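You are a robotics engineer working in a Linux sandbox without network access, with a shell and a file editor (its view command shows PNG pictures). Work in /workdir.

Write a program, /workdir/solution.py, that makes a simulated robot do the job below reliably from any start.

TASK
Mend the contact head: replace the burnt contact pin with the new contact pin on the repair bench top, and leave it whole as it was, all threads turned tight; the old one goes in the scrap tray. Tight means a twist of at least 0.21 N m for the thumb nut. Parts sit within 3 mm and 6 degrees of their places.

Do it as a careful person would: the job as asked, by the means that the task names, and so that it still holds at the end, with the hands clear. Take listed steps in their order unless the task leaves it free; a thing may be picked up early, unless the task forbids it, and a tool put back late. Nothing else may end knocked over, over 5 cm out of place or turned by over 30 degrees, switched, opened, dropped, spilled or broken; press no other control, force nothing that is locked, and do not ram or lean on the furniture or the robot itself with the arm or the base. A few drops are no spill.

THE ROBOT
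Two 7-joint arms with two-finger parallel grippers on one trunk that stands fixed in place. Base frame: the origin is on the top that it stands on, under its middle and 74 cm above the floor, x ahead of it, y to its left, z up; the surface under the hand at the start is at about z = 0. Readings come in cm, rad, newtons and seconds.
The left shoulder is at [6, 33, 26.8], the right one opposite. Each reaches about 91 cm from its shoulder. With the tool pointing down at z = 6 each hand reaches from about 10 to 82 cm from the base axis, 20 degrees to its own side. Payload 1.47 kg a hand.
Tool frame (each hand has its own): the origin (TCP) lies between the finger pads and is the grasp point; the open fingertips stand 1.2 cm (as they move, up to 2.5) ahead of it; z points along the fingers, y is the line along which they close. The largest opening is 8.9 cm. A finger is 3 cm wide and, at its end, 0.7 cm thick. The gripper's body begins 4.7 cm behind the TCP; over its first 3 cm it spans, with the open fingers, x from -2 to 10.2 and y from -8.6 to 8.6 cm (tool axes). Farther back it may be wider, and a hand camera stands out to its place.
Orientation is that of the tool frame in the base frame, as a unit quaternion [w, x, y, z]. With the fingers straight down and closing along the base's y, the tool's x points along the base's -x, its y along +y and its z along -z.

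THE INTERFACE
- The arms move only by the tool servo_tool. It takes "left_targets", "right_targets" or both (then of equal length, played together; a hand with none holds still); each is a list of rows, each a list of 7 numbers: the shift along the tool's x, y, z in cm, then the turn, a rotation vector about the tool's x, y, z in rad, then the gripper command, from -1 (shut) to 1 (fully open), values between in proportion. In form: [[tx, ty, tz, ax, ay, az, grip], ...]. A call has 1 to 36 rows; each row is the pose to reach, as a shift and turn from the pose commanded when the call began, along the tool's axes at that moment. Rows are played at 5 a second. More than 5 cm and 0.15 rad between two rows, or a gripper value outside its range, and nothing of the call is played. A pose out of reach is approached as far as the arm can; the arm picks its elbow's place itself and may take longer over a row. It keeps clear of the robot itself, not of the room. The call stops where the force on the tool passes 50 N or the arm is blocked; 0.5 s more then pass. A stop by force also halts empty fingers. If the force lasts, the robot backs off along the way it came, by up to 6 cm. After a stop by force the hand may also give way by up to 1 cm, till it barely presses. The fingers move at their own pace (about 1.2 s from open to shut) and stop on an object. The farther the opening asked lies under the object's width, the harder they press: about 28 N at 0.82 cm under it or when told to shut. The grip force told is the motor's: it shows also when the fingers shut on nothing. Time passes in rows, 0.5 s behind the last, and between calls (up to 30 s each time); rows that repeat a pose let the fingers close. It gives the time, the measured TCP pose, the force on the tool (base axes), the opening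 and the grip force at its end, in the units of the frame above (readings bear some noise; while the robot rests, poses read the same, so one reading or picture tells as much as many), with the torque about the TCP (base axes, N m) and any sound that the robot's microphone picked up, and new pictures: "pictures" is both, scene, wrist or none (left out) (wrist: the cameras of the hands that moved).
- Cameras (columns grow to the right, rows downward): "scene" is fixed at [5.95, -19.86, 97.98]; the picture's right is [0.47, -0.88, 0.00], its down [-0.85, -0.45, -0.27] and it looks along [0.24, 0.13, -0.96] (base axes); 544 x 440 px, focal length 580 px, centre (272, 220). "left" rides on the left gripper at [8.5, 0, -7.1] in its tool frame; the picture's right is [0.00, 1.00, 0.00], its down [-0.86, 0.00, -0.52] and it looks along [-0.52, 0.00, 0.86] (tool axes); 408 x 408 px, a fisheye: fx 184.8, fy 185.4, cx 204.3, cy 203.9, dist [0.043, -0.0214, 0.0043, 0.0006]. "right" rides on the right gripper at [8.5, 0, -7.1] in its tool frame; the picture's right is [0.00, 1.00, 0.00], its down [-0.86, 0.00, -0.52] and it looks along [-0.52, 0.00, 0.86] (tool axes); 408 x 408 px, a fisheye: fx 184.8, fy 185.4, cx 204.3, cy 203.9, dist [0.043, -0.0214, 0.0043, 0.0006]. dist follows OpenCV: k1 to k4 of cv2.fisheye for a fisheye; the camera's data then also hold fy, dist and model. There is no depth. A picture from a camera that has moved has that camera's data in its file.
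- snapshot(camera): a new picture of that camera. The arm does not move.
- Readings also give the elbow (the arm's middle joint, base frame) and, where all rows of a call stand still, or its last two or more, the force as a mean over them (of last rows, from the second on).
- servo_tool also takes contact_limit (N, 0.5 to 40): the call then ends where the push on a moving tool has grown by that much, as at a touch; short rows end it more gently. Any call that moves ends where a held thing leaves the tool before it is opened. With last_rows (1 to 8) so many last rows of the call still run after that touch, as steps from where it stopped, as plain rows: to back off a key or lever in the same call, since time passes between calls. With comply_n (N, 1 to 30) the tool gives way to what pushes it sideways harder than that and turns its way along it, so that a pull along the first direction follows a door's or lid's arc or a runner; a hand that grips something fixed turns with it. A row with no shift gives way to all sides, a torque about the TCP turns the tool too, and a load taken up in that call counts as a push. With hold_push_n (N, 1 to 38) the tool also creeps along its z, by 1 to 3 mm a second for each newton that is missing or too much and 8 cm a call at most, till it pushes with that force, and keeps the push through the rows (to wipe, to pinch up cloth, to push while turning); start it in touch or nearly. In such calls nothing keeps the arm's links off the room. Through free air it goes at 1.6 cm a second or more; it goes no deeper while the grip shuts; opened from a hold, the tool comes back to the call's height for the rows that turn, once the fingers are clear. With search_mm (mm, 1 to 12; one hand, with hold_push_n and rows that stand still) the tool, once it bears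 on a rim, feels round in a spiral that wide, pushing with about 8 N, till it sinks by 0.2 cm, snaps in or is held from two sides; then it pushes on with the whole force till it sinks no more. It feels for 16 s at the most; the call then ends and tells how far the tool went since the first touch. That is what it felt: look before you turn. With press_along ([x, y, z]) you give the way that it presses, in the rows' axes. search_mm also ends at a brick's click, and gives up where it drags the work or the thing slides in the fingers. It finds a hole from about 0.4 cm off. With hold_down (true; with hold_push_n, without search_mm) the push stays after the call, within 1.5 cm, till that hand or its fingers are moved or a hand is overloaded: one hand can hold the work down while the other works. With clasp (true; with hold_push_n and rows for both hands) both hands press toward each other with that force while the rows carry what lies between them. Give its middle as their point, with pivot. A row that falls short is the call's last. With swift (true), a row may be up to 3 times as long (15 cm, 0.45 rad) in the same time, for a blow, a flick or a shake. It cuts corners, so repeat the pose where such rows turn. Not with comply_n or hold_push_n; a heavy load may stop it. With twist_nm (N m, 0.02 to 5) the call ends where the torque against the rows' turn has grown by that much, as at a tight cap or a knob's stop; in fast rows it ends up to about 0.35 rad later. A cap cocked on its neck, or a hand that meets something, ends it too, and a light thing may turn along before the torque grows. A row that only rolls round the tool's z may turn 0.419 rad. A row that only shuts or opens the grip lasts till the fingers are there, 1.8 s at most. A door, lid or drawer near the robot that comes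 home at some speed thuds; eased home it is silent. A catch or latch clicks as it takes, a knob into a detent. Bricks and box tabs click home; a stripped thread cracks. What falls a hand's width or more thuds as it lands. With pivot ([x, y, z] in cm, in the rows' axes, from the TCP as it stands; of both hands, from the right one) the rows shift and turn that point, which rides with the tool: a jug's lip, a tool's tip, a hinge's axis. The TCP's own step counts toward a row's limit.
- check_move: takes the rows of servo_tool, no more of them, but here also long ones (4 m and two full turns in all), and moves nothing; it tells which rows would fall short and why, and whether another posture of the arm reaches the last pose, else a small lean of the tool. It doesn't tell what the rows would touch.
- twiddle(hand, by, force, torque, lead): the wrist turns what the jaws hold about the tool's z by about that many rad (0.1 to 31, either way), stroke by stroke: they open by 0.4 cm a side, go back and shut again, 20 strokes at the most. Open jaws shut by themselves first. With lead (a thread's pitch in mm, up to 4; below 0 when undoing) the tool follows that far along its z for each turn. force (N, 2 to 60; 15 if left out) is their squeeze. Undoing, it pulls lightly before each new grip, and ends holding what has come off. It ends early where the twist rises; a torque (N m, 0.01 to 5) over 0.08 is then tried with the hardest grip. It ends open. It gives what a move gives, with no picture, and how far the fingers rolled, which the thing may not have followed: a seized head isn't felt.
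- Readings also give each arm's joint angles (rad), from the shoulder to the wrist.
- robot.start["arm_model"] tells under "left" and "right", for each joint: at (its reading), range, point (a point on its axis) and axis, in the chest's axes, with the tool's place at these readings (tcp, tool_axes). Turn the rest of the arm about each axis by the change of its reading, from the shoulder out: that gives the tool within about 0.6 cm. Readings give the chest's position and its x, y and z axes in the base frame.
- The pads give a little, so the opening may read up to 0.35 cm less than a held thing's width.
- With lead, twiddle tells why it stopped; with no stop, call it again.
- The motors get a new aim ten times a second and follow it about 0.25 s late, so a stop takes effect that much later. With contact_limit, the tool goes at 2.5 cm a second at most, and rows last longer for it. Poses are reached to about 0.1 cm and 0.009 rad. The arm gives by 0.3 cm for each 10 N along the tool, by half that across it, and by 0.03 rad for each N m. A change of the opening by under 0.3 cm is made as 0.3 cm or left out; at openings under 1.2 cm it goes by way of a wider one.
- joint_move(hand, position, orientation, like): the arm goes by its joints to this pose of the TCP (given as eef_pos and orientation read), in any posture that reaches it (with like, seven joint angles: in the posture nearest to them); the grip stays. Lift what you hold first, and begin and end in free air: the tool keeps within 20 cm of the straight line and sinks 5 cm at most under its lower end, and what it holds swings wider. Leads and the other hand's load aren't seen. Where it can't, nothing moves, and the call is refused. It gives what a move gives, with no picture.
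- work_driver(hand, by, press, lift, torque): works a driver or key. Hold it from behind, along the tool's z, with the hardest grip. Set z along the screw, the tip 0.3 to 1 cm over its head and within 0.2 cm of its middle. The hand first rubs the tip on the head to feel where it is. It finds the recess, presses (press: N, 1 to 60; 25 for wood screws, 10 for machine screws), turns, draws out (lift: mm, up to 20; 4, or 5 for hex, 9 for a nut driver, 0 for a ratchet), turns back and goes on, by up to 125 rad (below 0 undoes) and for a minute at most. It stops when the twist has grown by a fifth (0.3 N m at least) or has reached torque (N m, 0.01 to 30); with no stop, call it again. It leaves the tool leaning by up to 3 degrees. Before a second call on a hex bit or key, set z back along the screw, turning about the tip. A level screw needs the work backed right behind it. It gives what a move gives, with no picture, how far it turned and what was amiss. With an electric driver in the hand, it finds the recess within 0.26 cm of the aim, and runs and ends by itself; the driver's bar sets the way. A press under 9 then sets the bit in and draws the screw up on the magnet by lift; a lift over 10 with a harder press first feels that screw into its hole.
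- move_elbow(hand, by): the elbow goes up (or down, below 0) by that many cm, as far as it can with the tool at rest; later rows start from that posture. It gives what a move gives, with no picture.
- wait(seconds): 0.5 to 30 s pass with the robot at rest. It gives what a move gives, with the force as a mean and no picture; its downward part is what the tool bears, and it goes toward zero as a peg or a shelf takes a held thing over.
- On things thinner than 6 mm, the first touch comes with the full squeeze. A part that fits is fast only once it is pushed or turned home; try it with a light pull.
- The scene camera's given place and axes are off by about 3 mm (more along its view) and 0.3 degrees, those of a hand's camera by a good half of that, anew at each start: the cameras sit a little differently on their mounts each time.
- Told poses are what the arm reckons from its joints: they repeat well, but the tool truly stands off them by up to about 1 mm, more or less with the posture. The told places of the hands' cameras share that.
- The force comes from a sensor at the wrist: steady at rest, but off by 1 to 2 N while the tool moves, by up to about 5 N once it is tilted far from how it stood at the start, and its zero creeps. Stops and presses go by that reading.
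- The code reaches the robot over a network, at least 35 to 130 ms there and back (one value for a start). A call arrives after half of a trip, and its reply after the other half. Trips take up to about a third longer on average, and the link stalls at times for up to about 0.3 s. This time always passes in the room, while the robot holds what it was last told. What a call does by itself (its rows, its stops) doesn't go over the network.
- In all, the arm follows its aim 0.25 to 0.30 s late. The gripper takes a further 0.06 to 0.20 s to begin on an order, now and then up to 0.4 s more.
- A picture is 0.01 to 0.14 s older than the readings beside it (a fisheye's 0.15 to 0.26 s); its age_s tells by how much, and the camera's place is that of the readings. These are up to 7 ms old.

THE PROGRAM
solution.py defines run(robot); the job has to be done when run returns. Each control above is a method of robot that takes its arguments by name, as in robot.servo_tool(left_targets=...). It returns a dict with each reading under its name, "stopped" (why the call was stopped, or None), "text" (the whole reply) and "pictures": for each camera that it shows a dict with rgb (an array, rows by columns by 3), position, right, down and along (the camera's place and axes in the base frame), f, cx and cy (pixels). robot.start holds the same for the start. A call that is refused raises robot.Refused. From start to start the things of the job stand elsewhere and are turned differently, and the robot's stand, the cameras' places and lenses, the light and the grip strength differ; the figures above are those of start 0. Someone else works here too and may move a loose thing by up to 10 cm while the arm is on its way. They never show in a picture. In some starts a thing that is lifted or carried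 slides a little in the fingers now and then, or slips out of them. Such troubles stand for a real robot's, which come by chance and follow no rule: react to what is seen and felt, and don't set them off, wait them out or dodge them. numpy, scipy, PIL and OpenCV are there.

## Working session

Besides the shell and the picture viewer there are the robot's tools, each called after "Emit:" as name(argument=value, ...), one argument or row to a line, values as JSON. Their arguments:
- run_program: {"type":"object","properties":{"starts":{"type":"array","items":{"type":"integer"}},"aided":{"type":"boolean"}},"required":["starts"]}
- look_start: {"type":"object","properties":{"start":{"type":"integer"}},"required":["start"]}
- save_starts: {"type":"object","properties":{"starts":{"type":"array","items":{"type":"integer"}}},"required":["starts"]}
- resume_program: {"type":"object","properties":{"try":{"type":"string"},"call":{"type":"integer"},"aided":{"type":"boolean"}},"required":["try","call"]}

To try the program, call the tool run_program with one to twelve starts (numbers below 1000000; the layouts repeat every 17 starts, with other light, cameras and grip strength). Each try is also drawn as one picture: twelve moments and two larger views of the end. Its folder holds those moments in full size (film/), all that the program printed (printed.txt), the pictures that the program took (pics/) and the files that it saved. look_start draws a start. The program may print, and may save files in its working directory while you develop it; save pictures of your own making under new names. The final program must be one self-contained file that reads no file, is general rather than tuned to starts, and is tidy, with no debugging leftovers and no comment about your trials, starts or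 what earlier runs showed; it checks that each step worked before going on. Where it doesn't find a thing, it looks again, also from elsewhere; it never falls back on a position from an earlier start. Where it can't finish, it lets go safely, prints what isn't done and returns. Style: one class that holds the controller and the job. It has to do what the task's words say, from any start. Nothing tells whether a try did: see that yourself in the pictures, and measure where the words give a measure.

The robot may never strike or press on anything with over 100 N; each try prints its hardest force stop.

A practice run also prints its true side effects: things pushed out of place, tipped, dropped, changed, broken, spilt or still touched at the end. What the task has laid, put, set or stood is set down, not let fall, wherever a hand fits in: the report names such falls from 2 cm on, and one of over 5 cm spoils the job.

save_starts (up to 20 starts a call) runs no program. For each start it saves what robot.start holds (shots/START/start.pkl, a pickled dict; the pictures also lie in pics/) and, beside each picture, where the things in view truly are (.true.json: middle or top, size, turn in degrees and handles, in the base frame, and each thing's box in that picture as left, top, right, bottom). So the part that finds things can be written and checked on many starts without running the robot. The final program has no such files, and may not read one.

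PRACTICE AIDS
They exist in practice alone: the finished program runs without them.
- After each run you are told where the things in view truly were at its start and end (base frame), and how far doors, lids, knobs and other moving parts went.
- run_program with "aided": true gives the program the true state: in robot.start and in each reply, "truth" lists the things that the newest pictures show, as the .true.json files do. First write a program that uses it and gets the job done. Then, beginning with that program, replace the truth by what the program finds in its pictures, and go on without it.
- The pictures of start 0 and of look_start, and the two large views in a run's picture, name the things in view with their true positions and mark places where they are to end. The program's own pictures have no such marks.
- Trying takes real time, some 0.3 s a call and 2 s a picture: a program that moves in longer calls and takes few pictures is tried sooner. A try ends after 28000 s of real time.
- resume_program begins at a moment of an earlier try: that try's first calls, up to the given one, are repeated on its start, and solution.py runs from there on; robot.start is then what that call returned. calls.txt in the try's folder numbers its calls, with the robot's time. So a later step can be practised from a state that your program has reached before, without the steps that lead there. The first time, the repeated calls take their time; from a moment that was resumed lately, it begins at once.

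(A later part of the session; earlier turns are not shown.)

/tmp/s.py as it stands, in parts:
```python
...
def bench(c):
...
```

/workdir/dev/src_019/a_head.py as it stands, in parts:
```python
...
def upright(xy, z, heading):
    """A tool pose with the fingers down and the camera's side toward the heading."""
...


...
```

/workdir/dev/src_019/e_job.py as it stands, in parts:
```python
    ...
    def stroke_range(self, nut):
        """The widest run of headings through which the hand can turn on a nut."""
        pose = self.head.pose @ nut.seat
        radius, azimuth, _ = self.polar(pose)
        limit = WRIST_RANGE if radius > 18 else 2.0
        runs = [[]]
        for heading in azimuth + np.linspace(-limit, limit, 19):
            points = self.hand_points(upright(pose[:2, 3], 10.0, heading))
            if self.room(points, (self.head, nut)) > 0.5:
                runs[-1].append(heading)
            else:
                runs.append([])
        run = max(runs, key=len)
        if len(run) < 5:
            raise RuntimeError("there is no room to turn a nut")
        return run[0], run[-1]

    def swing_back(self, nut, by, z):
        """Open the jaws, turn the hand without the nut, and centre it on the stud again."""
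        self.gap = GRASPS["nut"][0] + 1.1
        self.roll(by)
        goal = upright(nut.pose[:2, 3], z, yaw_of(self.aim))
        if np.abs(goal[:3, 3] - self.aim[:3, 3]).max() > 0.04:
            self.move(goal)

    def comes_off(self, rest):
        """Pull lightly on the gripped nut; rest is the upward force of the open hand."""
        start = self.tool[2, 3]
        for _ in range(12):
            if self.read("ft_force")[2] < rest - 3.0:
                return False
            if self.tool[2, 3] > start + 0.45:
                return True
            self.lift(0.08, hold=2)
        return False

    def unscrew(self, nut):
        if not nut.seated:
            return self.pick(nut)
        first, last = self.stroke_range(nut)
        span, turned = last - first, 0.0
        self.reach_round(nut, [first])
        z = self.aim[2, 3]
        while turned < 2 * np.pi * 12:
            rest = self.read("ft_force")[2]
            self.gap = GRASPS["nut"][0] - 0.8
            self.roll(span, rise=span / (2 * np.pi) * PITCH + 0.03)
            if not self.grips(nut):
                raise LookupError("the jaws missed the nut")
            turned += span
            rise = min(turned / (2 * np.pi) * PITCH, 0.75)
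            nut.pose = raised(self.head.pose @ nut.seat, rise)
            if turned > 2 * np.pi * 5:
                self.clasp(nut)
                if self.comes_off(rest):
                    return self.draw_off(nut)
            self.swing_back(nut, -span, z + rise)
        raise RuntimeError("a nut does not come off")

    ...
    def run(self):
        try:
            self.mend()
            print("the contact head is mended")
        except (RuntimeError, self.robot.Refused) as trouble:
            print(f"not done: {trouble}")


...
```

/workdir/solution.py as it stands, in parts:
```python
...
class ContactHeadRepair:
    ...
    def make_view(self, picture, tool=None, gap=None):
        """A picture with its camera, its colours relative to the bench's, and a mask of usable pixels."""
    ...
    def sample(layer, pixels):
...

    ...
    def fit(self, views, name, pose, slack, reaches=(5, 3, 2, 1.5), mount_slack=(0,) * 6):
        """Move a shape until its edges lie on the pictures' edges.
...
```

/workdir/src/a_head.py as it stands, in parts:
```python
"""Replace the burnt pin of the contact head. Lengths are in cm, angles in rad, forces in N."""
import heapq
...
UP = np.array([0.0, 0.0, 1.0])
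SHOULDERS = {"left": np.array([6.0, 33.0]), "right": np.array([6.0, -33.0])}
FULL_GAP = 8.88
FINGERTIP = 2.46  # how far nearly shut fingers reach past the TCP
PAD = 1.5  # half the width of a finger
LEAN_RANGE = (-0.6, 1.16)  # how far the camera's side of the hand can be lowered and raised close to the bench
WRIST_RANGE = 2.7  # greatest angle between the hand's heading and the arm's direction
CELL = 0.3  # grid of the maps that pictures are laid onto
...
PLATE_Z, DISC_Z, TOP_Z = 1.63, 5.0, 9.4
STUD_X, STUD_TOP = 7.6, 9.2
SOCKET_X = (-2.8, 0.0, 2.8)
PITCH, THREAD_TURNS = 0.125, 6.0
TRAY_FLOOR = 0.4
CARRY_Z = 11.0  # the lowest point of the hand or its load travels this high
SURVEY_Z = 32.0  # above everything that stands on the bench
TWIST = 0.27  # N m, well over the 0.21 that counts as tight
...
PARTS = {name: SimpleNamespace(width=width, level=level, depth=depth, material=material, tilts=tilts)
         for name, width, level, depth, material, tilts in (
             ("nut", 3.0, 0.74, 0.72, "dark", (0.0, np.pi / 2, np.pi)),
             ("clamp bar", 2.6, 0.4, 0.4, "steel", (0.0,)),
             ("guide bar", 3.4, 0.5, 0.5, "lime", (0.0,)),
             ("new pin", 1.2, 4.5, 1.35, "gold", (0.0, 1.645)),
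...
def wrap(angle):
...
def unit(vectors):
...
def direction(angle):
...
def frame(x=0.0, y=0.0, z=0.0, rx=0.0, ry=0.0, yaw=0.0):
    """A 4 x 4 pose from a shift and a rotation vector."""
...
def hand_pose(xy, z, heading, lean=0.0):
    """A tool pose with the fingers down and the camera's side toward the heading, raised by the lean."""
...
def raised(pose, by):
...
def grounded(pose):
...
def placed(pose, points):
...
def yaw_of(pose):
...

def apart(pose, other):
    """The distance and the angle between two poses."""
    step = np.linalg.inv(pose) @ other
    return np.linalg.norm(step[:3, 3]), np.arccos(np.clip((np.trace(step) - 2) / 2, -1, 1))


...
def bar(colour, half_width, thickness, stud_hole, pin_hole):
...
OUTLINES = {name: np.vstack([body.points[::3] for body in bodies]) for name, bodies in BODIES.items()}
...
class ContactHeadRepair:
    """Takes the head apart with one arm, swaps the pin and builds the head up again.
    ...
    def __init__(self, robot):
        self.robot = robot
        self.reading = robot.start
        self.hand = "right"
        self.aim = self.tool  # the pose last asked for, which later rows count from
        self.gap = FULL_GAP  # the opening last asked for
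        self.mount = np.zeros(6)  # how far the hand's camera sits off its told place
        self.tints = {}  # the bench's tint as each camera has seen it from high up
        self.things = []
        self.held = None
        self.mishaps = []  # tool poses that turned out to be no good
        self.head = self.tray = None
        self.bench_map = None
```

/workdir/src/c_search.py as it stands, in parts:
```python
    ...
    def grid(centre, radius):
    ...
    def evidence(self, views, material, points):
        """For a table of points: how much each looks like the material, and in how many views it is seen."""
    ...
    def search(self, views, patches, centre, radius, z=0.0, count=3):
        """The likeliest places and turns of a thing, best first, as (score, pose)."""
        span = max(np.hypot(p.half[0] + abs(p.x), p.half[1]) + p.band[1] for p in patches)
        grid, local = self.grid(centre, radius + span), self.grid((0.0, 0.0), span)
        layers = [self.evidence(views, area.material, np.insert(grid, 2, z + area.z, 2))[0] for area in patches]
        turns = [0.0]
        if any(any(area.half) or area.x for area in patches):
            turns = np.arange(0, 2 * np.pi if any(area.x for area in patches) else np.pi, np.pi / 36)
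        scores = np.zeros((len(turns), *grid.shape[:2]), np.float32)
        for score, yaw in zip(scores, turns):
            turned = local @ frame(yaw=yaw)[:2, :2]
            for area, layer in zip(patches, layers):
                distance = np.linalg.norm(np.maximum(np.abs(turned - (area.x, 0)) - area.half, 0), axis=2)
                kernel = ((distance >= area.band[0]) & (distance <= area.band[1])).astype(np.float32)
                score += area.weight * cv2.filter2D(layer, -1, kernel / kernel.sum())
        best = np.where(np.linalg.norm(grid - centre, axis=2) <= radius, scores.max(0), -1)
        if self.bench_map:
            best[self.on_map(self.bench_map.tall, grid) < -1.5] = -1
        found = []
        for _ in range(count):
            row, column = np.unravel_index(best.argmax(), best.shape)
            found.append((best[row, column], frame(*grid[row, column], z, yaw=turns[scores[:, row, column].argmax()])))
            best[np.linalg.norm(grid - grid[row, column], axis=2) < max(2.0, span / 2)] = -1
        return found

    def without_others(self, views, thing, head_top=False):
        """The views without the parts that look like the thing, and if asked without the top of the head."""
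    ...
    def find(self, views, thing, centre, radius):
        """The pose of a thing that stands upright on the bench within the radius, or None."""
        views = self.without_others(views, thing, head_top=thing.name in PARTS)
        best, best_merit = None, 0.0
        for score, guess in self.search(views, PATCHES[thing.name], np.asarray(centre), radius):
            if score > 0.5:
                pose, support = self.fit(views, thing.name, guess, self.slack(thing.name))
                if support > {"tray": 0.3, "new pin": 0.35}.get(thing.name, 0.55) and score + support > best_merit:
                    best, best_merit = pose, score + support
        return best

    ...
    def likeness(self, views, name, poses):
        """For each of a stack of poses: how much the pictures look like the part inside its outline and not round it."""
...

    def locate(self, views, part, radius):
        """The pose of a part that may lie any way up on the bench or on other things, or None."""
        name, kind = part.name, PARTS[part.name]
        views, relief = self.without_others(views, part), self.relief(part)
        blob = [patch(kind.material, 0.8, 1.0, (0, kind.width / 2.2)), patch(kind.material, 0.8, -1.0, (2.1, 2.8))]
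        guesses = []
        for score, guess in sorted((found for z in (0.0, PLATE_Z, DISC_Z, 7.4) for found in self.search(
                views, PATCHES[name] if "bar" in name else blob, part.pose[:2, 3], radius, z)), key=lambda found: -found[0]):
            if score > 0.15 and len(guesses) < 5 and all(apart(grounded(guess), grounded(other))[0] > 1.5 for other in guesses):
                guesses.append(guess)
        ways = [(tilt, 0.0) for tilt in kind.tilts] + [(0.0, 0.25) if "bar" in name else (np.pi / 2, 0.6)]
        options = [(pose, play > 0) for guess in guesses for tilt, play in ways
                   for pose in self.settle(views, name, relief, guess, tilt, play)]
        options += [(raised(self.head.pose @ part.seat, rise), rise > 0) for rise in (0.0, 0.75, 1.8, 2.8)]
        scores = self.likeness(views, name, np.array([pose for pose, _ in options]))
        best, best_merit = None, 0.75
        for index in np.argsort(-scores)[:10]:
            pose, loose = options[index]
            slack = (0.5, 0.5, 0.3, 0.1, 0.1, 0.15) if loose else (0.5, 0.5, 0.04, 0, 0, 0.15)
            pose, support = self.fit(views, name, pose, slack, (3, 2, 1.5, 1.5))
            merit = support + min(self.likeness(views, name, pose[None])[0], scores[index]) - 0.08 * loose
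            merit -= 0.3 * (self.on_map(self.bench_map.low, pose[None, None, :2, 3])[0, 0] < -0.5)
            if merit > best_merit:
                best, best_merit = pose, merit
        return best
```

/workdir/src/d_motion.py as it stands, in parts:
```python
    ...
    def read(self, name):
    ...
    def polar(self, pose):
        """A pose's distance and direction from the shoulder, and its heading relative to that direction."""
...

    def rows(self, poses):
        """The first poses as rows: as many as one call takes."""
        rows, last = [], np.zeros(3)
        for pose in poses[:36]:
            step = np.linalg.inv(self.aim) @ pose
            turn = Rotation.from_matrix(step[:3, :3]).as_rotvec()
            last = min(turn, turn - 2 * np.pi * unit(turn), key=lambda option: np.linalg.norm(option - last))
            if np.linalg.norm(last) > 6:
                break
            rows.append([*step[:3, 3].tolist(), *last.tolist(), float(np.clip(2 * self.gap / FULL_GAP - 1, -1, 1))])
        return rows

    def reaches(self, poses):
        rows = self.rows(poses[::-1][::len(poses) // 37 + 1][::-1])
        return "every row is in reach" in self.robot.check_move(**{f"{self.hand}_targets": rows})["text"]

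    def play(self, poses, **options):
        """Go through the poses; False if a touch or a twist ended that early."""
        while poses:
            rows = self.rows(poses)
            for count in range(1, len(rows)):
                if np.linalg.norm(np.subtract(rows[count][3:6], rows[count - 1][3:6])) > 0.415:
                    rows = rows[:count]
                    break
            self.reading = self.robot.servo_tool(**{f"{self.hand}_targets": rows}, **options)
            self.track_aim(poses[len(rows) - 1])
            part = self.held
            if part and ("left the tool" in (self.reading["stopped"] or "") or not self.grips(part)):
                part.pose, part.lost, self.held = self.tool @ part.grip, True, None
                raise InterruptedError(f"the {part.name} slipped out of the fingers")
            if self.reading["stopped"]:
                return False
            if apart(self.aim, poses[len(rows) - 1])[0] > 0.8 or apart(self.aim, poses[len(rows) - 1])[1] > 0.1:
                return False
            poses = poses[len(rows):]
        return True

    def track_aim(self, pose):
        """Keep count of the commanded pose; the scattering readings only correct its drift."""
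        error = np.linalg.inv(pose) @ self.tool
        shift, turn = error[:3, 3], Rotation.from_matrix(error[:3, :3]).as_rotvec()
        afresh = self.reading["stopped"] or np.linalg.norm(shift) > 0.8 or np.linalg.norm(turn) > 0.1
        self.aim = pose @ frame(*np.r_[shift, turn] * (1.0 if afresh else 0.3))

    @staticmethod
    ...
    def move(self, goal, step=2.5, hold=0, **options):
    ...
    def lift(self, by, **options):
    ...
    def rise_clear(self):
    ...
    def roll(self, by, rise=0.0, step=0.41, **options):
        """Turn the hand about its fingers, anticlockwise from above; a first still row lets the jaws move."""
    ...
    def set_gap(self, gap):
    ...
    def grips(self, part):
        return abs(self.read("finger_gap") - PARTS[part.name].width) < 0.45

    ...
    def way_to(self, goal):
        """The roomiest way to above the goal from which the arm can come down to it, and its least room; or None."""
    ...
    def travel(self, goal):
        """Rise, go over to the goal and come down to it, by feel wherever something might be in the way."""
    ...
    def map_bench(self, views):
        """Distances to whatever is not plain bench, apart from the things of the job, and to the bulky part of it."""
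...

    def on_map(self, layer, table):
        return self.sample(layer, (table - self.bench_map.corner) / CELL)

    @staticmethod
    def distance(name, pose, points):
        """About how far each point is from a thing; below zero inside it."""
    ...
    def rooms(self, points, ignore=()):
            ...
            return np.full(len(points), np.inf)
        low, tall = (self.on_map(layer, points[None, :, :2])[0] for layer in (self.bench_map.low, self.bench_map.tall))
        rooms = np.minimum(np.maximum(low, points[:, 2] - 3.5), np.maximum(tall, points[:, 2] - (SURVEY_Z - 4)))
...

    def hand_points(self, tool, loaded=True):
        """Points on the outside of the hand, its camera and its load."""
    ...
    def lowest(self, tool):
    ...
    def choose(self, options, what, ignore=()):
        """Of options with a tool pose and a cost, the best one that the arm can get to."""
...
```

```bash
cd /workdir && python3 - <<'E'
p='src/d_motion.py'; s=open(p).read()
def rep(a,b):
    global s
    assert s.count(a)==1,(s.count(a),a); s=s.replace(a,b)
rep('''    def rows(self, poses):
        """The first poses as rows: as many as one call takes."""
''','''    def rows(self, poses, longest=0.148):
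        """The first poses as rows: as many as one call takes. Only a roll about the fingers may turn by more."""
''')
rep('''            last = min(turn, turn - 2 * np.pi * unit(turn), key=lambda option: np.linalg.norm(option - last))
            if np.linalg.norm(last) > 6:
                break
            rows.append([*step[:3, 3].tolist(), *last.tolist(), float''','''            turn = min(turn, turn - 2 * np.pi * unit(turn), key=lambda option: np.linalg.norm(option - last))
            too_long = np.linalg.norm(turn - last) > longest and np.linalg.norm((turn - last)[:2]) > 0.01
            if rows and (too_long or np.linalg.norm(turn) > 6):
                break
            last = turn
            rows.append([*step[:3, 3].tolist(), *turn.tolist(), float''')
rep('''[::len(poses) // 37 + 1][::-1])''','''[::len(poses) // 37 + 1][::-1], longest=np.inf)''')
rep('''            for count in range(1, len(rows)):
                if np.linalg.norm(np.subtract(rows[count][3:6], rows[count - 1][3:6])) > 0.415:
                    rows = rows[:count]
                    break
''','')
rep('''            self.track_aim(poses[len(rows) - 1])
''','''            arrived = self.track_aim(poses[len(rows) - 1])
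''')
rep('''            if self.reading["stopped"]:
                return False
            if apart(self.aim, poses[len(rows) - 1])[0] > 0.8 or apart(self.aim, poses[len(rows) - 1])[1] > 0.1:
                return False
''','''            if not arrived:
                return False
''')
rep('''"""Go through the poses; False if a touch or a twist ended that early."""''','''"""Go through the poses; False if a touch, a twist or the end of the arm's reach cut that short."""''')
rep('''only correct its drift."""''','''only correct its drift. True if it was reached."""''')
rep('''        afresh = self.reading["stopped"] or np.linalg.norm(shift) > 0.8 or np.linalg.norm(turn) > 0.1
        self.aim = pose @ frame(*np.r_[shift, turn] * (1.0 if afresh else 0.3))
''','''        arrived = not self.reading["stopped"] and np.linalg.norm(shift) < 0.8 and np.linalg.norm(turn) < 0.1
        self.aim = pose @ frame(*np.r_[shift, turn] * (0.3 if arrived else 1.0))
        return arrived
''')
open(p,'w').write(s)
E
grep -h -o "row [0-9]* (.*" runs/019_*/trace.txt | sed 's/row [0-9]* (\(left\|right\) hand)//; s/[0-9.]\+/N/g' | sort | uniq -c; sed -n '/> screw_on/,$p' runs/019_start1/trace.txt | grep -v "fit\|PIC\|TRUE\|grip" | sed -n '8,45p' | cut -c1-190
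```

```text
    102 : changed by as much as was asked
      1 : the held thing left the tool ('heard', 'thud')
     28 : the torque grew by the amount asked
    #319 488 servo 11 [31.26, -23.29, 10.77] F [-0.5, -0.2, 0.4] Tz 0.0 gap 2.96 22.7 J7 -2.20  row 11 (right hand): changed by as much as was asked
  #320 490 servo 3 [31.34, -23.24, 10.77] F [-0.5, 0.0, 0.2] Tz -0.01 gap 4.24 0.0 J7 -2.20 
  #321 491 servo 3 [31.34, -23.24, 10.77] F [-0.4, -0.1, 0.2] Tz 0.0 gap 4.24 0.1 J7 -2.20 
  #322 492 servo 1 [31.54, -23.37, 10.78] F [-0.4, 0.1, -0.3] Tz -0.01 gap 4.24 0.0 J7 -2.20 
  #323 497 servo 16 [31.46, -23.23, 10.67] F [0.7, 3.6, 0.4] Tz 0.01 gap 2.96 27.4 J7 2.58 
  #324 501 servo 16 [31.45, -23.37, 10.68] F [-0.3, 0.3, 0.0] Tz -0.01 gap 4.12 0.1 J7 -2.20 
  #325 506 servo 16 [31.46, -23.26, 10.58] F [-2.5, 3.4, 1.1] Tz 0.02 gap 2.96 27.0 J7 2.57 
  #326 510 servo 16 [31.47, -23.4, 10.59] F [-0.2, 0.0, 0.0] Tz -0.01 gap 4.12 0.1 J7 -2.20 
  #327 514 servo 16 [31.45, -23.26, 10.47] F [-0.1, 3.9, 0.4] Tz 0.01 gap 3.0 27.4 J7 2.58 
  #328 519 servo 16 [31.5, -23.36, 10.42] F [-0.1, 0.1, 0.3] Tz 0.0 gap 4.12 0.1 J7 -2.20 
  #329 523 servo 16 [31.48, -23.23, 10.32] F [1.1, 3.0, -0.4] Tz 0.01 gap 3.0 27.4 J7 2.58 
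  #330 527 servo 16 [31.47, -23.36, 10.38] F [-0.1, 0.3, -0.1] Tz -0.01 gap 4.12 0.1 J7 -2.21 
  #331 532 servo 16 [31.43, -23.26, 10.26] F [-2.7, 2.6, 1.1] Tz -0.01 gap 2.96 27.0 J7 2.58 
  #332 536 servo 16 [31.44, -23.39, 10.2] F [-0.1, 0.0, -0.3] Tz -0.01 gap 4.12 0.1 J7 -2.21 
  #333 541 servo 16 [31.44, -23.28, 10.13] F [-1.7, 2.3, 0.4] Tz -0.01 gap 2.96 27.3 J7 2.56 
  #334 545 servo 16 [31.51, -23.36, 10.16] F [0.4, 0.0, 0.2] Tz -0.01 gap 4.12 0.0 J7 -2.22 
  #335 550 servo 16 [31.45, -23.22, 10.03] F [-0.1, 3.6, 0.1] Tz 0.0 gap 2.96 27.3 J7 2.57 
  #336 555 servo 16 [31.5, -23.35, 10.03] F [-0.1, -0.1, 0.0] Tz -0.01 gap 4.08 0.1 J7 -2.22 
  #337 555 servo 1 [31.44, -23.42, 10.06] F [-0.1, 0.1, -0.1] Tz 0.0 gap 4.08 0.1 J7 -2.21 
  #338 557 servo 16 [31.46, -23.42, 10.02] F [-0.1, -0.7, 0.5] Tz -0.05 gap 2.96 26.7 J7 -1.62  row 5 (right hand): the torque grew by the amount asked
  #339 559 servo 4 [31.44, -23.42, 10.01] F [0.2, 0.0, 0.0] Tz -0.02 gap 4.05 0.0 J7 -2.24 
  #340 560 servo 1 [31.37, -23.3, 10.09] F [-0.2, -0.1, 0.2] Tz -0.02 gap 4.05 0.1 J7 -2.23 
  > tighten
    #341 562 servo 17 [31.38, -23.31, 10.09] F [-1.5, 0.0, 1.7] Tz -0.18 gap 2.93 28.2 J7 -1.98  row 5 (right hand): the torque grew by the amount asked
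    #342 569 servo 30 [31.41, -23.33, 10.0] F [1.9, 0.7, -4.0] Tz 0.23 gap 2.96 28.2 J7 0.39 
  #343 572 servo 3 [31.41, -23.34, 9.9] F [-0.1, 0.0, 0.1] Tz -0.01 gap 4.31 0.1 J7 0.39 
  #344 573 servo 2 [31.33, -23.38, 13.65] F [0.1, -0.1, -0.1] Tz -0.02 gap 4.31 0.0 J7 0.39 
> pick nut
  > reach_round nut
    #347 579 servo 19 [13.3, -8.11, 13.5] F [-0.1, 0.0, -0.1] Tz -0.01 gap 4.31 0.1 J7 -0.99 
    #348 579 servo 1 [13.32, -8.09, 13.52] F [-0.1, 0.2, 0.0] Tz -0.01 gap 4.31 0.0 J7 -0.99 
      search 0.98@(13.3,-8.1) 0.07@(12.4,-6.3) 0.00@(14.2,-9.9)
    #351 582 servo 4 [13.29, -8.05, 5.19] F [-0.1, 0.0, 0.2] Tz -0.01 gap 4.31 0.0 J7 -1.01 
      search 1.00@(13.3,-7.8) 0.15@(14.2,-9.6) 0.09@(11.5,-6.9)
    #354 584 servo 1 [13.27, -8.04, 4.54] F [0.1, -0.3, -0.1] Tz -0.01 gap 4.31 0.1 J7 -1.01 
    #355 585 servo 3 [13.3, -7.95, 3.26] F [0.2, 0.2, 0.3] Tz -0.02 gap 4.31 0.0 J7 -1.01 
    #356 586 servo 4 [13.33, -7.99, 2.67] F [-0.2, 0.3, 0.0] Tz -0.02 gap 4.31 0.0 J7 -1.02 
  #357 588 servo 3 [13.33, -7.99, 2.68] F [-0.2, 0.5, 0.1] Tz -0.02 gap 2.96 22.9 J7 -1.01 
```

```bash
cd /workdir && rm src/e_job.py && python3 - <<'E'
p='src/d_motion.py'; s=open(p).read()
def rep(a,b):
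    global s
    assert s.count(a)==1,(s.count(a),a); s=s.replace(a,b)
rep('''    def on_map(self, layer, table):
        return self.sample(layer, (table - self.bench_map.corner) / CELL)
''','''    def on_map(self, layer, points):
        cells = (points[..., :2] - self.bench_map.corner) / CELL
        return map_coordinates(layer, (cells[..., 1], cells[..., 0]), order=1)
''')
rep('''self.on_map(layer, points[None, :, :2])[0] for''','''self.on_map(layer, points) for''')
open(p,'w').write(s)
p='src/c_search.py'; s=open(p).read()
rep('''self.on_map(self.bench_map.low, pose[None, None, :2, 3])[0, 0]''','''self.on_map(self.bench_map.low, pose[None, :2, 3])[0]''')
rep('''        if self.bench_map:
            best[''','''        if self.tray:
            best[''')
rep('''    def locate(self, views, part, radius):''','''    def locate(self, views, part, centre, radius):''')
rep('''else blob, part.pose[:2, 3], radius, z))''','''else blob, centre, radius, z))''')
rep('''        views = self.without_others(views, thing, head_top=thing.name in PARTS)
''','''        views = self.without_others(views, thing, head_top=thing.name in PARTS)
''')
open(p,'w').write(s)
E
cat > src/e_find.py <<'E'
    # ------------------------------------------------------------------ finding things

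    def look(self):
        self.reading = self.robot.wait(seconds=0.5)
        picture = self.robot.snapshot(camera=self.hand)["pictures"][self.hand]
        return self.make_view(picture, self.tool, self.read("finger_gap"))

    def look_round(self, xy, z, wrists=(-2.35, -0.8, 0.8, 2.35)):
        """Pictures of a place with the hand turned several ways, over it or as near as there is room."""
        inward = unit(np.array([26.0, 0.6 * SHOULDERS[self.hand][1]]) - xy)
        views = []
        for wrist in wrists if self.wrist() < 0 else wrists[::-1]:
            for shift in (0.0, 7.0, 14.0):
                radius, azimuth, _ = self.polar(frame(*(xy + shift * inward)))
                pose = hand_pose(SHOULDERS[self.hand] + np.clip(radius, 22, 55) * direction(azimuth), z, azimuth + wrist)
                if self.rooms(self.hand_points(pose)).min() > 1.0 and self.way_to(pose):
                    self.travel(pose)
                    views.append(self.look())
                    break
        return views

    def add(self, name, seat=None, seated=False):
        thing = SimpleNamespace(name=name, pose=np.eye(4), seat=seat, seated=seated, turns=0.0, lost=False, grip=None, square=False)
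        self.things.append(thing)
        return thing

    def note(self, thing, pose):
        """Record a new pose of a thing, keeping the sense of one whose two ends look alike."""
        if not is_round(thing.name) and abs(wrap(yaw_of(pose) - yaw_of(thing.pose))) > np.pi / 2:
            pose = pose @ frame(yaw=np.pi)
        thing.pose = pose
        for part in self.things:
            if part.seated:
                part.pose = raised(self.head.pose @ part.seat, np.clip(part.turns, 0, THREAD_TURNS) * PITCH)

    def sight(self, thing, view):
        """Bring a thing's pose up to date from one view; False if the view does not show it."""
        if thing.seated:
            thing = self.head
        standing = thing.pose[2, 2] > 0.999 and abs(thing.pose[2, 3]) < 0.3
        pose, support = self.fit([view], thing.name, grounded(thing.pose) if standing else thing.pose, self.slack(thing.name))
        if support < (0.7 if standing else 0.4):
            pose = None
        if standing and (pose is None or "bar" in thing.name):
            found = self.find([view], thing, thing.pose[:2, 3], 14.0)
            pose = pose if found is None else found
        if pose is not None:
            self.note(thing, pose)
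        return pose is not None

    def spot(self, thing, xy, z, radius):
        """The pose of a thing within the radius of a place, from a round of pictures taken there; or None."""
        views = self.look_round(xy, z)
        if not views:
            return None
        if thing.name not in PARTS:
            return self.find(views, thing, xy, radius)
        pose, support = self.fit(views, "head", grounded(self.head.pose), self.slack("head"))
        if support > 0.6:
            self.note(self.head, pose)
        return self.locate(views, thing, xy, radius)

    def seek(self, thing):
        """Look for a thing from near where it was, and then from high above and farther off."""
        if thing.seated:
            thing = self.head
        origin = thing.pose[:2, 3]
        for offset, z, radius in (((0, 0), 17.0, 18.0), ((0, 0), SURVEY_Z, 40.0), ((0, -18), SURVEY_Z, 40.0),
                                  ((0, 18), SURVEY_Z, 40.0), ((-14, 0), 17.0, 25.0), ((14, 0), 17.0, 25.0)):
            pose = self.spot(thing, origin + offset, z, radius)
            if pose is not None and (z == SURVEY_Z or np.linalg.norm(pose[:2, 3] - origin - offset) > 8):
                pose = self.spot(thing, pose[:2, 3], 17.0, 10.0)
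            if pose is not None:
                if thing.name in PARTS and thing.name != "nut":
                    thing.seated = apart(pose, self.head.pose @ thing.seat)[0] < 0.4 and pose[2, 2] > 0.99
                self.note(thing, pose)
                thing.lost = False
                return
        raise RuntimeError(f"the {thing.name} is nowhere to be seen")

    def confirm(self, thing):
        """Look at a thing; True if it is still about where it was thought to be."""
        marks = [(0, 0, 0), (0, 0, 3)] if is_round(thing.name) else [(-STUD_X, 0, 0), (STUD_X, 0, 0)]
        before = placed(thing.pose, marks)
        if not self.sight(thing, self.look()):
            self.seek(thing)
        return np.linalg.norm(placed(thing.pose, marks) - before, axis=1).max() < 0.8

    def approach(self, thing, plan):
        """Take the hand through the poses of plan(), which depend on where the thing is, and see it from each."""
        def unmoved_from(pose):
            self.travel(pose)
            return self.confirm(thing)

        for _ in range(5):
            choice, poses = plan()
            if all(unmoved_from(pose) for pose in poses):
                return choice
        raise InterruptedError(f"the {thing.name} does not stay in one place")

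    def draw_back(self, hand, z):
        """Raise a hand and draw it in toward its shoulder."""
        self.hand = hand
        self.aim = self.tool
        radius, azimuth, _ = self.polar(self.tool)
        self.lift(max(0.0, SURVEY_Z - self.tool[2, 3]))
        xy = SHOULDERS[hand] + min(radius, 25.0) * direction(azimuth)
        self.move(hand_pose(xy, z, azimuth + np.clip(self.wrist(), -2.4, 2.4)), step=3.5)

    def survey(self):
        """Find everything, choose the arm, measure its camera's mount and map the bench."""
        scene = self.make_view(self.reading["pictures"]["scene"])
        self.head = head = self.add("head")
        middle = (28.0, 0.0)
        pose = self.find([scene], head, middle, 40.0)
        for hand in SHOULDERS:
            if pose is None:
                self.draw_back(hand, 45.0)
                pose = self.find([self.look()], head, middle, 45.0)
        if pose is None:
            raise RuntimeError("the contact head is nowhere to be seen")
        head.pose = pose
        worker, idler = sorted(SHOULDERS, key=lambda hand: np.linalg.norm(SHOULDERS[hand] - pose[:2, 3]))
        self.draw_back(idler, 58.0)
        self.draw_back(worker, SURVEY_Z)

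        views = self.look_round(pose[:2, 3], SURVEY_Z, (-2.2, 0.0, 2.2))
        if not views or not self.sight(head, views[-1]):
            self.seek(head)
        tray, new_pin = self.add("tray"), self.add("new pin", frame(0, 0, 3.2))
        for thing in (tray, new_pin):
            pose = self.find(views, thing, head.pose[:2, 3], 45.0)
            thing.pose, thing.lost = (head.pose, True) if pose is None else (pose, False)
        self.map_bench(views + [scene])
        near = self.measure_head()
        for thing in (tray, new_pin):
            if thing.lost:
                self.seek(thing)
        self.map_bench(views + near + [scene])
        self.tray = tray

        gold = self.pin_colours(near)
        if np.sort(gold)[1] - gold.min() < 0.25:
            raise RuntimeError("no pin of the head looks burnt")
        new_pin.seat = frame(SOCKET_X[gold.argmin()], 0, 3.2)
        for x in np.delete(SOCKET_X, gold.argmin()):
            self.add("sound pin", frame(x, 0, 3.2), seated=True)
        return new_pin

    def measure_head(self):
        """Fix the head's pose and the camera's mount together, from close pictures on all sides."""
        for _ in range(3):
            views = self.look_round(self.head.pose[:2, 3], 15.0)
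            if len(views) > 1 and self.sight(self.head, views[-1]):
                pose, support = self.fit(views, "head", grounded(self.head.pose), (1, 1, 0, 0, 0, 0.1), (5, 3, 2, 1.5, 1.5),
                                         (0.2, 0.2, 0.2, 0.003, 0.003, 0.003))
                if support > 0.75:
                    self.note(self.head, pose)
                    return views
                self.mount = np.zeros(6)
            self.seek(self.head)
        raise RuntimeError("the contact head cannot be measured")

    def pin_colours(self, views):
        """How golden the tip of the pin in each socket looks."""
        tips = placed(self.head.pose, [[(x, 0, z) for z in (8.9, 9.1, 9.2)] for x in SOCKET_X])
        return self.evidence(views, "gold", tips)[0].mean(1)

E
cat > src/f_handle.py <<'E'
    # ------------------------------------------------------------------ taking hold of parts

    def grasp(self, part, heading, lean=0.0, aside=0.0, along=0.0):
        """One way to take a part where it lies: the tool's pose, the part's pose in the tool, and what it costs.

        The part is gripped aside of the pads' middle and, if it is a bar, along from its own; the hand leans with a bar.
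        """
        kind, axis = PARTS[part.name], part.pose[:3, 2]
        tilt = np.arctan2(-axis[:2] @ direction(heading), axis[2])
        aligned = frame(*placed(part.pose, kind.level * UP), yaw=heading) @ frame(ry=-tilt) @ frame(z=-kind.level)

        def reach_below(depth, angle):
            return depth * abs(np.cos(angle)) + kind.width / 2 * abs(np.sin(angle))

        def corner_below(angle):
            return (PAD + np.sign(angle) * aside) * abs(np.sin(angle))

        if is_round(part.name):
            inset = (reach_below(kind.depth, tilt) - 0.15 - corner_below(lean)) / np.cos(lean)
        else:
            lean, inset = tilt, kind.depth - 0.15
        point = placed(aligned, (along, 0, kind.level))
        tool = hand_pose(point[:2], point[2], heading, lean) @ frame(-aside, 0, inset - FINGERTIP)
        grip = np.linalg.inv(tool) @ aligned
        square = abs(wrap(tilt - lean)) < 0.06 and not aside and abs(along) < 3
        cost = 4 * max(0, 0.55 - min(inset, PAD - abs(aside))) + 0.25 * abs(along) + 0.5 * abs(lean)
        if part.name != "burnt pin":
            release = release_lean(grip)
            left = wrap(tilt - lean + release)
            drop = inset * np.cos(release) + corner_below(release) - reach_below(kind.level, left)
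            cost += 4 * abs(left) + 2 * max(0, drop) + 1.5 * (not square)
        return SimpleNamespace(tool=tool, grip=grip, cost=cost, square=square, style=(lean, aside, along),
                               usable=inset > 0.2 and LEAN_RANGE[0] < lean < LEAN_RANGE[1])

    @staticmethod
    def headings(part):
        """The headings with which the jaws fit a part where it is."""
        if not is_round(part.name) or part.seated:
            return yaw_of(part.pose) + np.array([0, np.pi])
        if abs(part.pose[2, 2]) < 0.9:
            return np.arctan2(part.pose[1, 2], part.pose[0, 2]) + np.array([0, np.pi])
        return np.arange(16) * np.pi / 8

    def choose_grasp(self, part, headings):
        if part.seated:
            styles = [(0.0, 0.0, 0.0)]
        elif is_round(part.name):
            styles = product((0.0, -0.49, 0.49, 1.08), (0.0, -0.5, 0.5, -0.75, 0.75, -1.0, 1.0, -1.25, 1.25), (0.0,))
        else:
            styles = product((0.0,), (0.0,), (0.0, -2.0, 2.0, -4.0, 4.0, -6.0, 6.0, -8.0, 8.0))
        options = [self.grasp(part, heading, *style) for style in styles for heading in headings]
        return self.choose([option for option in options if option.usable], f"the {part.name}", (part,))

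    def reach_round(self, part, headings=None):
        """Put the open jaws round a part, after a look from above it and another from close by."""
        headings = headings or self.headings
        self.gap = PARTS[part.name].width + 1.5

        def plan():
            grasp = self.choose_grasp(part, headings(part))
            close = placed(part.pose, OUTLINES[part.name])[:, 2].max() + 1.2
            heights = [max(CARRY_Z, close)] + [close] * int(close < CARRY_Z - 2 and not part.seated)
            return grasp, [raised(grasp.tool, z - self.lowest(grasp.tool)) for z in heights]

        grasp = self.approach(part, plan)
        heading = min(headings(part), key=lambda angle: abs(wrap(angle - yaw_of(grasp.tool))))
        grasp = self.grasp(part, heading, *grasp.style)
        self.travel(raised(grasp.tool, max(0.6, min(self.aim[2, 3] - grasp.tool[2, 3], 20) - 0.3)))
        if not (self.move(raised(grasp.tool, 0.6), step=0.5, contact_limit=4) and self.move(grasp.tool, step=0.2, contact_limit=4)):
            if self.tool[2, 3] > grasp.tool[2, 3] + 0.3:
                self.mishaps.append(grasp.tool)
                part.lost = not part.seated
                raise InterruptedError(f"the fingers met something over the {part.name}")
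            self.lift(0.1)
        return grasp

    def clasp(self, part, grasp):
        """Shut the jaws on a part and note how it lies in them."""
        self.set_gap(max(0.0, PARTS[part.name].width - 1.0))
        if not self.grips(part):
            self.mishaps.append(grasp.tool)
            part.lost = not part.seated
            raise InterruptedError(f"the jaws missed the {part.name}")
        shift = placed(np.linalg.inv(self.tool), grasp.tool[:3, 3]) * (1, 0, 1)
        part.grip, part.square = frame(*shift) @ grasp.grip, grasp.square

    def draw_off(self, part):
        """Lift a gripped part clear of where it is, by feel while it might catch on the head."""
        start, seated = self.aim, part.seated
        self.held, part.seated = part, False
        near_head = self.distance("head", self.head.pose, placed(part.pose, OUTLINES[part.name])).min() < 2.0
        if not self.lift(max(1.5, (TOP_Z + 0.6 - self.lowest(start)) * near_head), step=0.3, contact_limit=6):
            self.move(start, step=0.3, contact_limit=6)
            self.let_go()
            self.mishaps.append(start)
            part.seated, part.lost = seated, not seated
            raise InterruptedError(f"the {part.name} is caught")

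    def take(self, part):
        if self.held:
            return
        if part.seated and part.name == "nut":
            self.unscrew(part)
        else:
            self.clasp(part, self.reach_round(part))
        self.draw_off(part)

    def take_squarely(self, part):
        """Take a part so that it can be fitted; one that lies badly is first set down better."""
        for _ in range(6):
            self.take(part)
            if part.square:
                return
            self.park(part)
        raise RuntimeError(f"the {part.name} cannot be set upright")

    # ------------------------------------------------------------------ putting parts down

    def let_go(self):
        part, self.held = self.held, None
        part.pose = self.tool @ part.grip
        self.set_gap(PARTS[part.name].width + 1.3)

    def set_down(self, part, z):
        """Lower the held part straight down till it rests on a surface at about z, and let go."""
        if self.lowest(self.aim) > z + 1.8:
            self.travel(raised(self.aim, z + 1.6 - self.lowest(self.aim)))
        self.lift(z - 0.8 - self.lowest(self.aim), step=0.15, contact_limit=2.5)
        if self.lowest(self.tool) > z + 1.0:
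            self.mishaps.append(self.tool)
            raise InterruptedError(f"something lies under the {part.name}")
        self.let_go()
        part.pose = frame(*part.pose[:2, 3], z, yaw=yaw_of(part.pose))

    def parking_place(self, part):
        """The tool pose that sets the held part down on free bench, as upright as the hand can lean."""
        spots = self.grid(self.aim[:2, 3], 42.0)[::5, ::5].reshape(-1, 2)
        reach = np.linalg.norm(spots - SHOULDERS[self.hand], axis=1)
        spots = spots[(reach > 25) & (reach < 56) & (np.linalg.norm(spots, axis=1) > 19)]
        margin = 4.5 if part.square else 7.0
        costs = 0.12 * np.linalg.norm(spots - self.aim[:2, 3], axis=1)
        costs_with_room = costs + 2 * np.maximum(0, margin + 2 - self.rooms(np.insert(spots, 2, 0.5, 1)))
        lean = release_lean(part.grip)
        z = -self.lowest(hand_pose((0, 0), 0, 0, lean))
        options = []
        for index in np.argsort(costs_with_room)[:240:2]:
            azimuth = self.polar(frame(*spots[index]))[1]
            tools = [hand_pose(spots[index], z, azimuth + wrist, lean) for wrist in np.linspace(-2.1, 2.1, 9)]
            outlines = np.vstack([placed(tool @ part.grip, OUTLINES[part.name]) for tool in tools])
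            rooms = self.rooms(outlines * (1, 1, 0) + 0.5 * UP).reshape(len(tools), -1).min(1)
            options += [SimpleNamespace(tool=tool, cost=costs[index] + 2 * max(0, margin - room))
                        for tool, room in zip(tools, rooms) if room > 1.0]
        return self.choose(options, f"a free place for the {part.name}").tool

    def park(self, part):
        self.travel(raised(self.parking_place(part), 1.6))
        self.set_down(part, 0.0)
        self.lift(placed(part.pose, OUTLINES[part.name])[:, 2].max() + 4.0 - self.lowest(self.aim))
        if part.square:
            self.confirm(part)
        else:
            self.seek(part)

    def scrap(self, part):
        """Set the held pin down in the middle of the tray."""
        def plan():
            z = TRAY_FLOOR - self.lowest(hand_pose((0, 0), 0, 0))
            options = [SimpleNamespace(tool=hand_pose(self.tray.pose[:2, 3], z, heading), cost=0.0)
                       for heading in np.arange(16) * np.pi / 8]
            tool = self.choose(options, "the tray").tool
            return tool, [raised(tool, CARRY_Z), raised(tool, 5.0)]

        tool = self.approach(self.tray, plan)
        self.travel(hand_pose(self.tray.pose[:2, 3], tool[2, 3] + 1.6, yaw_of(tool)))
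        self.set_down(part, TRAY_FLOOR)
        self.rise_clear()
        view = self.look()
        self.sight(self.tray, view)
        if self.likeness([view], part.name, part.pose[None])[0] < 0.35:
            self.seek(part)
        if not self.in_tray(part):
            raise InterruptedError(f"the {part.name} is not in the tray")

    def in_tray(self, part):
        middle = placed(np.linalg.inv(self.tray.pose) @ part.pose, 3.0 * UP)
        return part is not self.held and np.all(np.abs(middle) < (6.0, 4.5, 4.0))

    # ------------------------------------------------------------------ fitting parts

    def see_load(self, view):
        """Measure how the held part lies in the fingers; it may have slid down in them."""
        part = self.held
        expected = view.tool @ part.grip
        slack = (0.3, 0.05, 0.2, 0, 0.003, 0) if is_round(part.name) else (0.3, 0.1, 0.2, 0.01, 0.03, 0.02)
        fits = [self.fit([view], part.name, raised(expected, -slide), slack) for slide in (0.0, 0.35, 0.7)]
        pose, support = max(fits, key=lambda found: found[1] - 0.05 * abs(found[0][2, 3] - expected[2, 3]))
        if is_round(part.name) and abs(pose[2, 3] - expected[2, 3]) < 0.28:
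            pose, support = self.fit([view], part.name, expected, (0.3, 0.05, 0, 0, 0.003, 0))
        if support > 0.4:
            part.grip = np.linalg.inv(view.tool) @ pose
        part.pose = view.tool @ part.grip

    def line_up(self, part, z, aside):
        """Hold the part with its foot at z over its seat, going by pictures that show both; aside is in the hand's axes."""
        ends = [(0, 0, 0)] if is_round(part.name) else [(-STUD_X, 0, 0), (STUD_X, 0, 0)]
        for attempt in range(6):
            view = self.look()
            self.see_load(view)
            if not self.sight(self.head, view):
                raise InterruptedError("the head is not where it was")
            seat, yaw = self.head.pose @ part.seat, yaw_of(part.pose)
            if not is_round(part.name):
                yaw += wrap(2 * (yaw_of(seat) - yaw)) / 2
            goal = frame(*seat[:2, 3], z, yaw=yaw) @ frame(*aside)
            miss = placed(goal, ends) - placed(part.pose, ends)
            across = np.linalg.norm(miss[:, :2], axis=1).max()
            if across > 1.2:
                raise InterruptedError("the head is not where it was")
            if np.abs(miss[:, 2]).max() < 0.2 and across < 0.04 + 0.01 * attempt:
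                return
            self.move(goal @ np.linalg.inv(part.grip), step=0.5, contact_limit=5)

    def insert(self, part, mouth, depth, headings):
        """Lower the held part into its seat: it can catch at the height mouth, and is home at depth."""
        def plan():
            xy = placed(self.head.pose, part.seat[:3, 3])[:2]
            options = [SimpleNamespace(tool=frame(*xy, depth, yaw=heading) @ np.linalg.inv(part.grip), cost=0.0)
                       for heading in headings()]
            tool = self.choose(options, f"the place of the {part.name}").tool
            return tool, [raised(tool, CARRY_Z - depth)]

        self.travel(raised(self.approach(self.head, plan), CARRY_Z - depth))
        for aside in ((0, 0), (0, 0), (0.12, 0), (-0.12, 0), (0, 0.08), (0, -0.08), (0.24, 0), (-0.24, 0), (0.36, 0), (-0.36, 0)):
            self.line_up(part, mouth + 0.5, aside)
            for limit in (2.5, 4.0):
                self.lift(depth - 0.45 - (self.tool @ part.grip)[2, 3], step=0.15, contact_limit=limit)
                height = (self.tool @ part.grip)[2, 3]
                if height < depth + (0.4 if is_round(part.name) else 0.25):
                    part.seated = True
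                    self.let_go()
                    self.note(self.head, self.head.pose)
                    return
            self.lift(mouth + 0.7 - height, step=0.3)
        self.park(part)
        raise InterruptedError(f"the {part.name} does not go into its place")

    def refit(self, part):
        """Put a held pin or bar in its place on the head."""
        self.insert(part, DISC_Z if "pin" in part.name else TOP_Z, part.seat[2, 3],
                    lambda: yaw_of(self.head.pose) + np.array([0, np.pi]))
        self.rise_clear()
        view = self.look()
        if not (self.sight(self.head, view) and self.shows_seated([view], part)):
            part.seated = False
            self.seek(part)
            if not part.seated:
                raise InterruptedError(f"the {part.name} did not stay in its place")

    def shows_seated(self, views, part):
        pose, support = self.fit(views, part.name, part.pose, (0.2, 0.2, 0.1, 0, 0, 0.02), (3, 2, 1.5))
        return support > 0.3 and apart(pose, part.pose)[0] < 0.4

E
cat > src/g_job.py <<'E'
    # ------------------------------------------------------------------ the thumb nuts

    def stroke_range(self, nut):
        """The widest run of wrist angles through which the hand can turn on a nut."""
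        pose = self.head.pose @ nut.seat
        radius, azimuth, _ = self.polar(pose)
        limit = WRIST_RANGE if radius > 18 else 2.0
        assembly = [thing for thing in self.things if thing.seated or thing is self.head]
        runs = [[]]
        for wrist in np.linspace(-limit, limit, 19):
            if self.rooms(self.hand_points(hand_pose(pose[:2, 3], 10.0, azimuth + wrist), loaded=False), assembly).min() > 0.5:
                runs[-1].append(wrist)
            else:
                runs.append([])
        run = max(runs, key=len)
        if len(run) < 4:
            raise RuntimeError("there is no room to turn a nut")
        return run[0], run[-1]

    def stroke_start(self, nut, end):
        """The heading at one end of the strokes on a nut, as a list of one."""
        return [self.polar(self.head.pose @ nut.seat)[1] + self.stroke_range(nut)[end]]

    def stroke(self, nut, wrist, squeeze=0.8, **options):
        """Grip the nut and turn it, following its thread, till the wrist is at the angle; True if a twist stopped that."""
        start = self.wrist()
        self.gap = PARTS["nut"].width - squeeze
        rise = (wrist - start) / (2 * np.pi) * PITCH * (nut.turns > 0 or wrist > start)
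        self.roll(wrist - start, rise + 0.03 * (wrist > start), **options)
        if not self.grips(nut):
            raise InterruptedError("the jaws missed the nut")
        nut.turns += (self.wrist() - start) / (2 * np.pi)
        self.note(self.head, self.head.pose)
        return "torque" in (self.reading["stopped"] or "")

    def swing_back(self, nut, wrist):
        """Open the jaws, turn the hand without the nut, and centre it on the stud again."""
        self.gap = PARTS["nut"].width + 1.1
        self.roll(wrist - self.wrist())
        goal = self.grasp(nut, yaw_of(self.aim)).tool
        if apart(goal, self.aim)[0] > 0.05:
            self.move(goal)

    def comes_off(self, rest):
        """Pull lightly on the gripped nut; rest is the upward force of the open hand."""
        start = self.tool[2, 3]
        for _ in range(12):
            if self.read("ft_force")[2] < rest - 3.0:
                return False
            if self.tool[2, 3] > start + 0.45:
                return True
            self.lift(0.08, hold=2)
        return False

    def unscrew(self, nut):
        """Turn a nut off its thread; it ends in the jaws, just over its place."""
        self.reach_round(nut, lambda _: self.stroke_start(nut, 0))
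        first, last = self.stroke_range(nut)
        for _ in range(int(2 * np.pi * 2 * THREAD_TURNS / (last - first))):
            rest = self.read("ft_force")[2]
            self.stroke(nut, last)
            if nut.turns > THREAD_TURNS - 1:
                self.clasp(nut, self.grasp(nut, yaw_of(self.aim)))
                if self.comes_off(rest):
                    return
            self.swing_back(nut, first)
        raise InterruptedError("the nut does not come off")

    def screw_on(self, nut):
        """Run a held nut down its thread, then turn it with the hardest grip till it takes the twist and the pads slide."""
        nut.turns = THREAD_TURNS
        self.insert(nut, STUD_TOP, nut.seat[2, 3] + THREAD_TURNS * PITCH + 0.05, lambda: self.stroke_start(nut, 1))
        first, last = self.stroke_range(nut)
        end = max(first, last - 3.0)
        for _ in range(int(2 * np.pi * 2 * THREAD_TURNS / (last - first))):
            self.swing_back(nut, last)
            if self.stroke(nut, first, twist_nm=0.1):
                if nut.turns > 2.0:
                    raise InterruptedError("the nut binds on its thread")
                self.swing_back(nut, last)
                if self.stroke(nut, (last + end) / 2, squeeze=3.0, step=0.1, twist_nm=TWIST):
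                    self.roll(end - self.wrist(), step=0.1)
                    self.set_gap(PARTS["nut"].width + 1.3)
                    nut.turns = 0.0
                    self.rise_clear()
                    self.note(self.head, self.head.pose)
                    self.confirm(self.head)
                    return
        nut.turns = THREAD_TURNS - 2
        raise InterruptedError("the nut does not get tight")

    # ------------------------------------------------------------------ the job

    def carry(self, part, take, put):
        """Take a part and put it somewhere; when something goes wrong, get clear, find the part and begin again."""
        for attempt in range(8):
            try:
                if attempt:
                    if not self.held:
                        self.set_gap(PARTS[part.name].width + 1.5)
                    self.rise_clear()
                    if part.lost:
                        self.seek(part)
                take(part)
                put(part)
                return
            except InterruptedError as trouble:
                print(f"{trouble}; trying again")
        if not (put == self.scrap and self.in_tray(part)):
            raise RuntimeError(f"the {part.name} cannot be handled")

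    def inspect(self, parts):
        """What the pictures show to be wrong with the finished head."""
        views = self.look_round(self.head.pose[:2, 3], 17.0, (-1.6, 0.0, 1.6))
        if not views or not self.sight(self.head, views[-1]):
            return ["check the head"]
        faults = [f"seat the {part.name}" for part in parts if not self.shows_seated(views, part)]
        return faults + ["fit three sound pins"] * int(self.pin_colours(views).min() < 0.3)

    def mend(self):
        new_pin = self.survey()
        nuts = [self.add("nut", frame(x, 0, 7.4), seated=True) for x in (-STUD_X, STUD_X)]
        clamp = self.add("clamp bar", frame(0, 0, 6.6), seated=True)
        guide = self.add("guide bar", frame(0, 0, 5.6), seated=True)
        burnt = self.add("burnt pin", new_pin.seat, seated=True)
        self.note(self.head, self.head.pose)
        steps = [(f"take off the {part.name}", part, self.take, self.park) for part in (*nuts, clamp, guide)]
        steps += [("put the burnt pin in the tray", burnt, self.take, self.scrap)]
        steps += [(f"fit the {part.name}", part, self.take_squarely, self.refit) for part in (new_pin, guide, clamp)]
        steps += [("screw the nut tight", nut, self.take_squarely, self.screw_on) for nut in nuts]
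        for index, (_, part, take, put) in enumerate(steps):
            self.undone = [step[0] for step in steps[index:]]
            self.carry(part, take, put)
        self.undone = ["check the head"]
        self.undone = self.inspect([clamp, *nuts])

    def withdraw(self):
        """Set down whatever is held, on free bench or else right below, and take the hand clear."""
        try:
            if self.held:
                self.park(self.held)
        except (RuntimeError, InterruptedError):
            part, self.held = self.held, None
            if part:
                self.lift(-self.aim[2, 3], step=0.3, contact_limit=3)
        self.set_gap(min(FULL_GAP, self.read("finger_gap") + 1.3))
        self.lift(max(0.5, 20.0 - self.aim[2, 3]))

    def run(self):
        try:
            self.mend()
        except (RuntimeError, InterruptedError, self.robot.Refused) as trouble:
            print(f"stopped: {trouble}")
        self.withdraw()
        print("not done: " + "; ".join(self.undone) if self.undone else "the contact head is mended")


def run(robot):
    ContactHeadRepair(robot).run()
E
python3 - <<'E'
p='/workdir/src/a_head.py'; s=open(p).read()
def rep(a,b):
    global s
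    assert s.count(a)==1,(s.count(a),a); s=s.replace(a,b)
rep('''def apart(pose''','''def release_lean(grip):
    """The hand's lean that brings a part, held as the grip says, nearest to upright."""
    return np.clip(np.arctan2(grip[0, 2], -grip[2, 2]), *LEAN_RANGE)


def is_round(name):
    return name == "nut" or "pin" in name


def apart(pose''')
rep('''        self.bench_map = None
''','''        self.bench_map = None
        self.undone = ["the whole job"]
''')
open(p,'w').write(s)
E
./build.sh final; python3 -m pyflakes solution.py 2>&1 | head
```

```text
1378 solution.py
python3.13: No module named pyflakes
```

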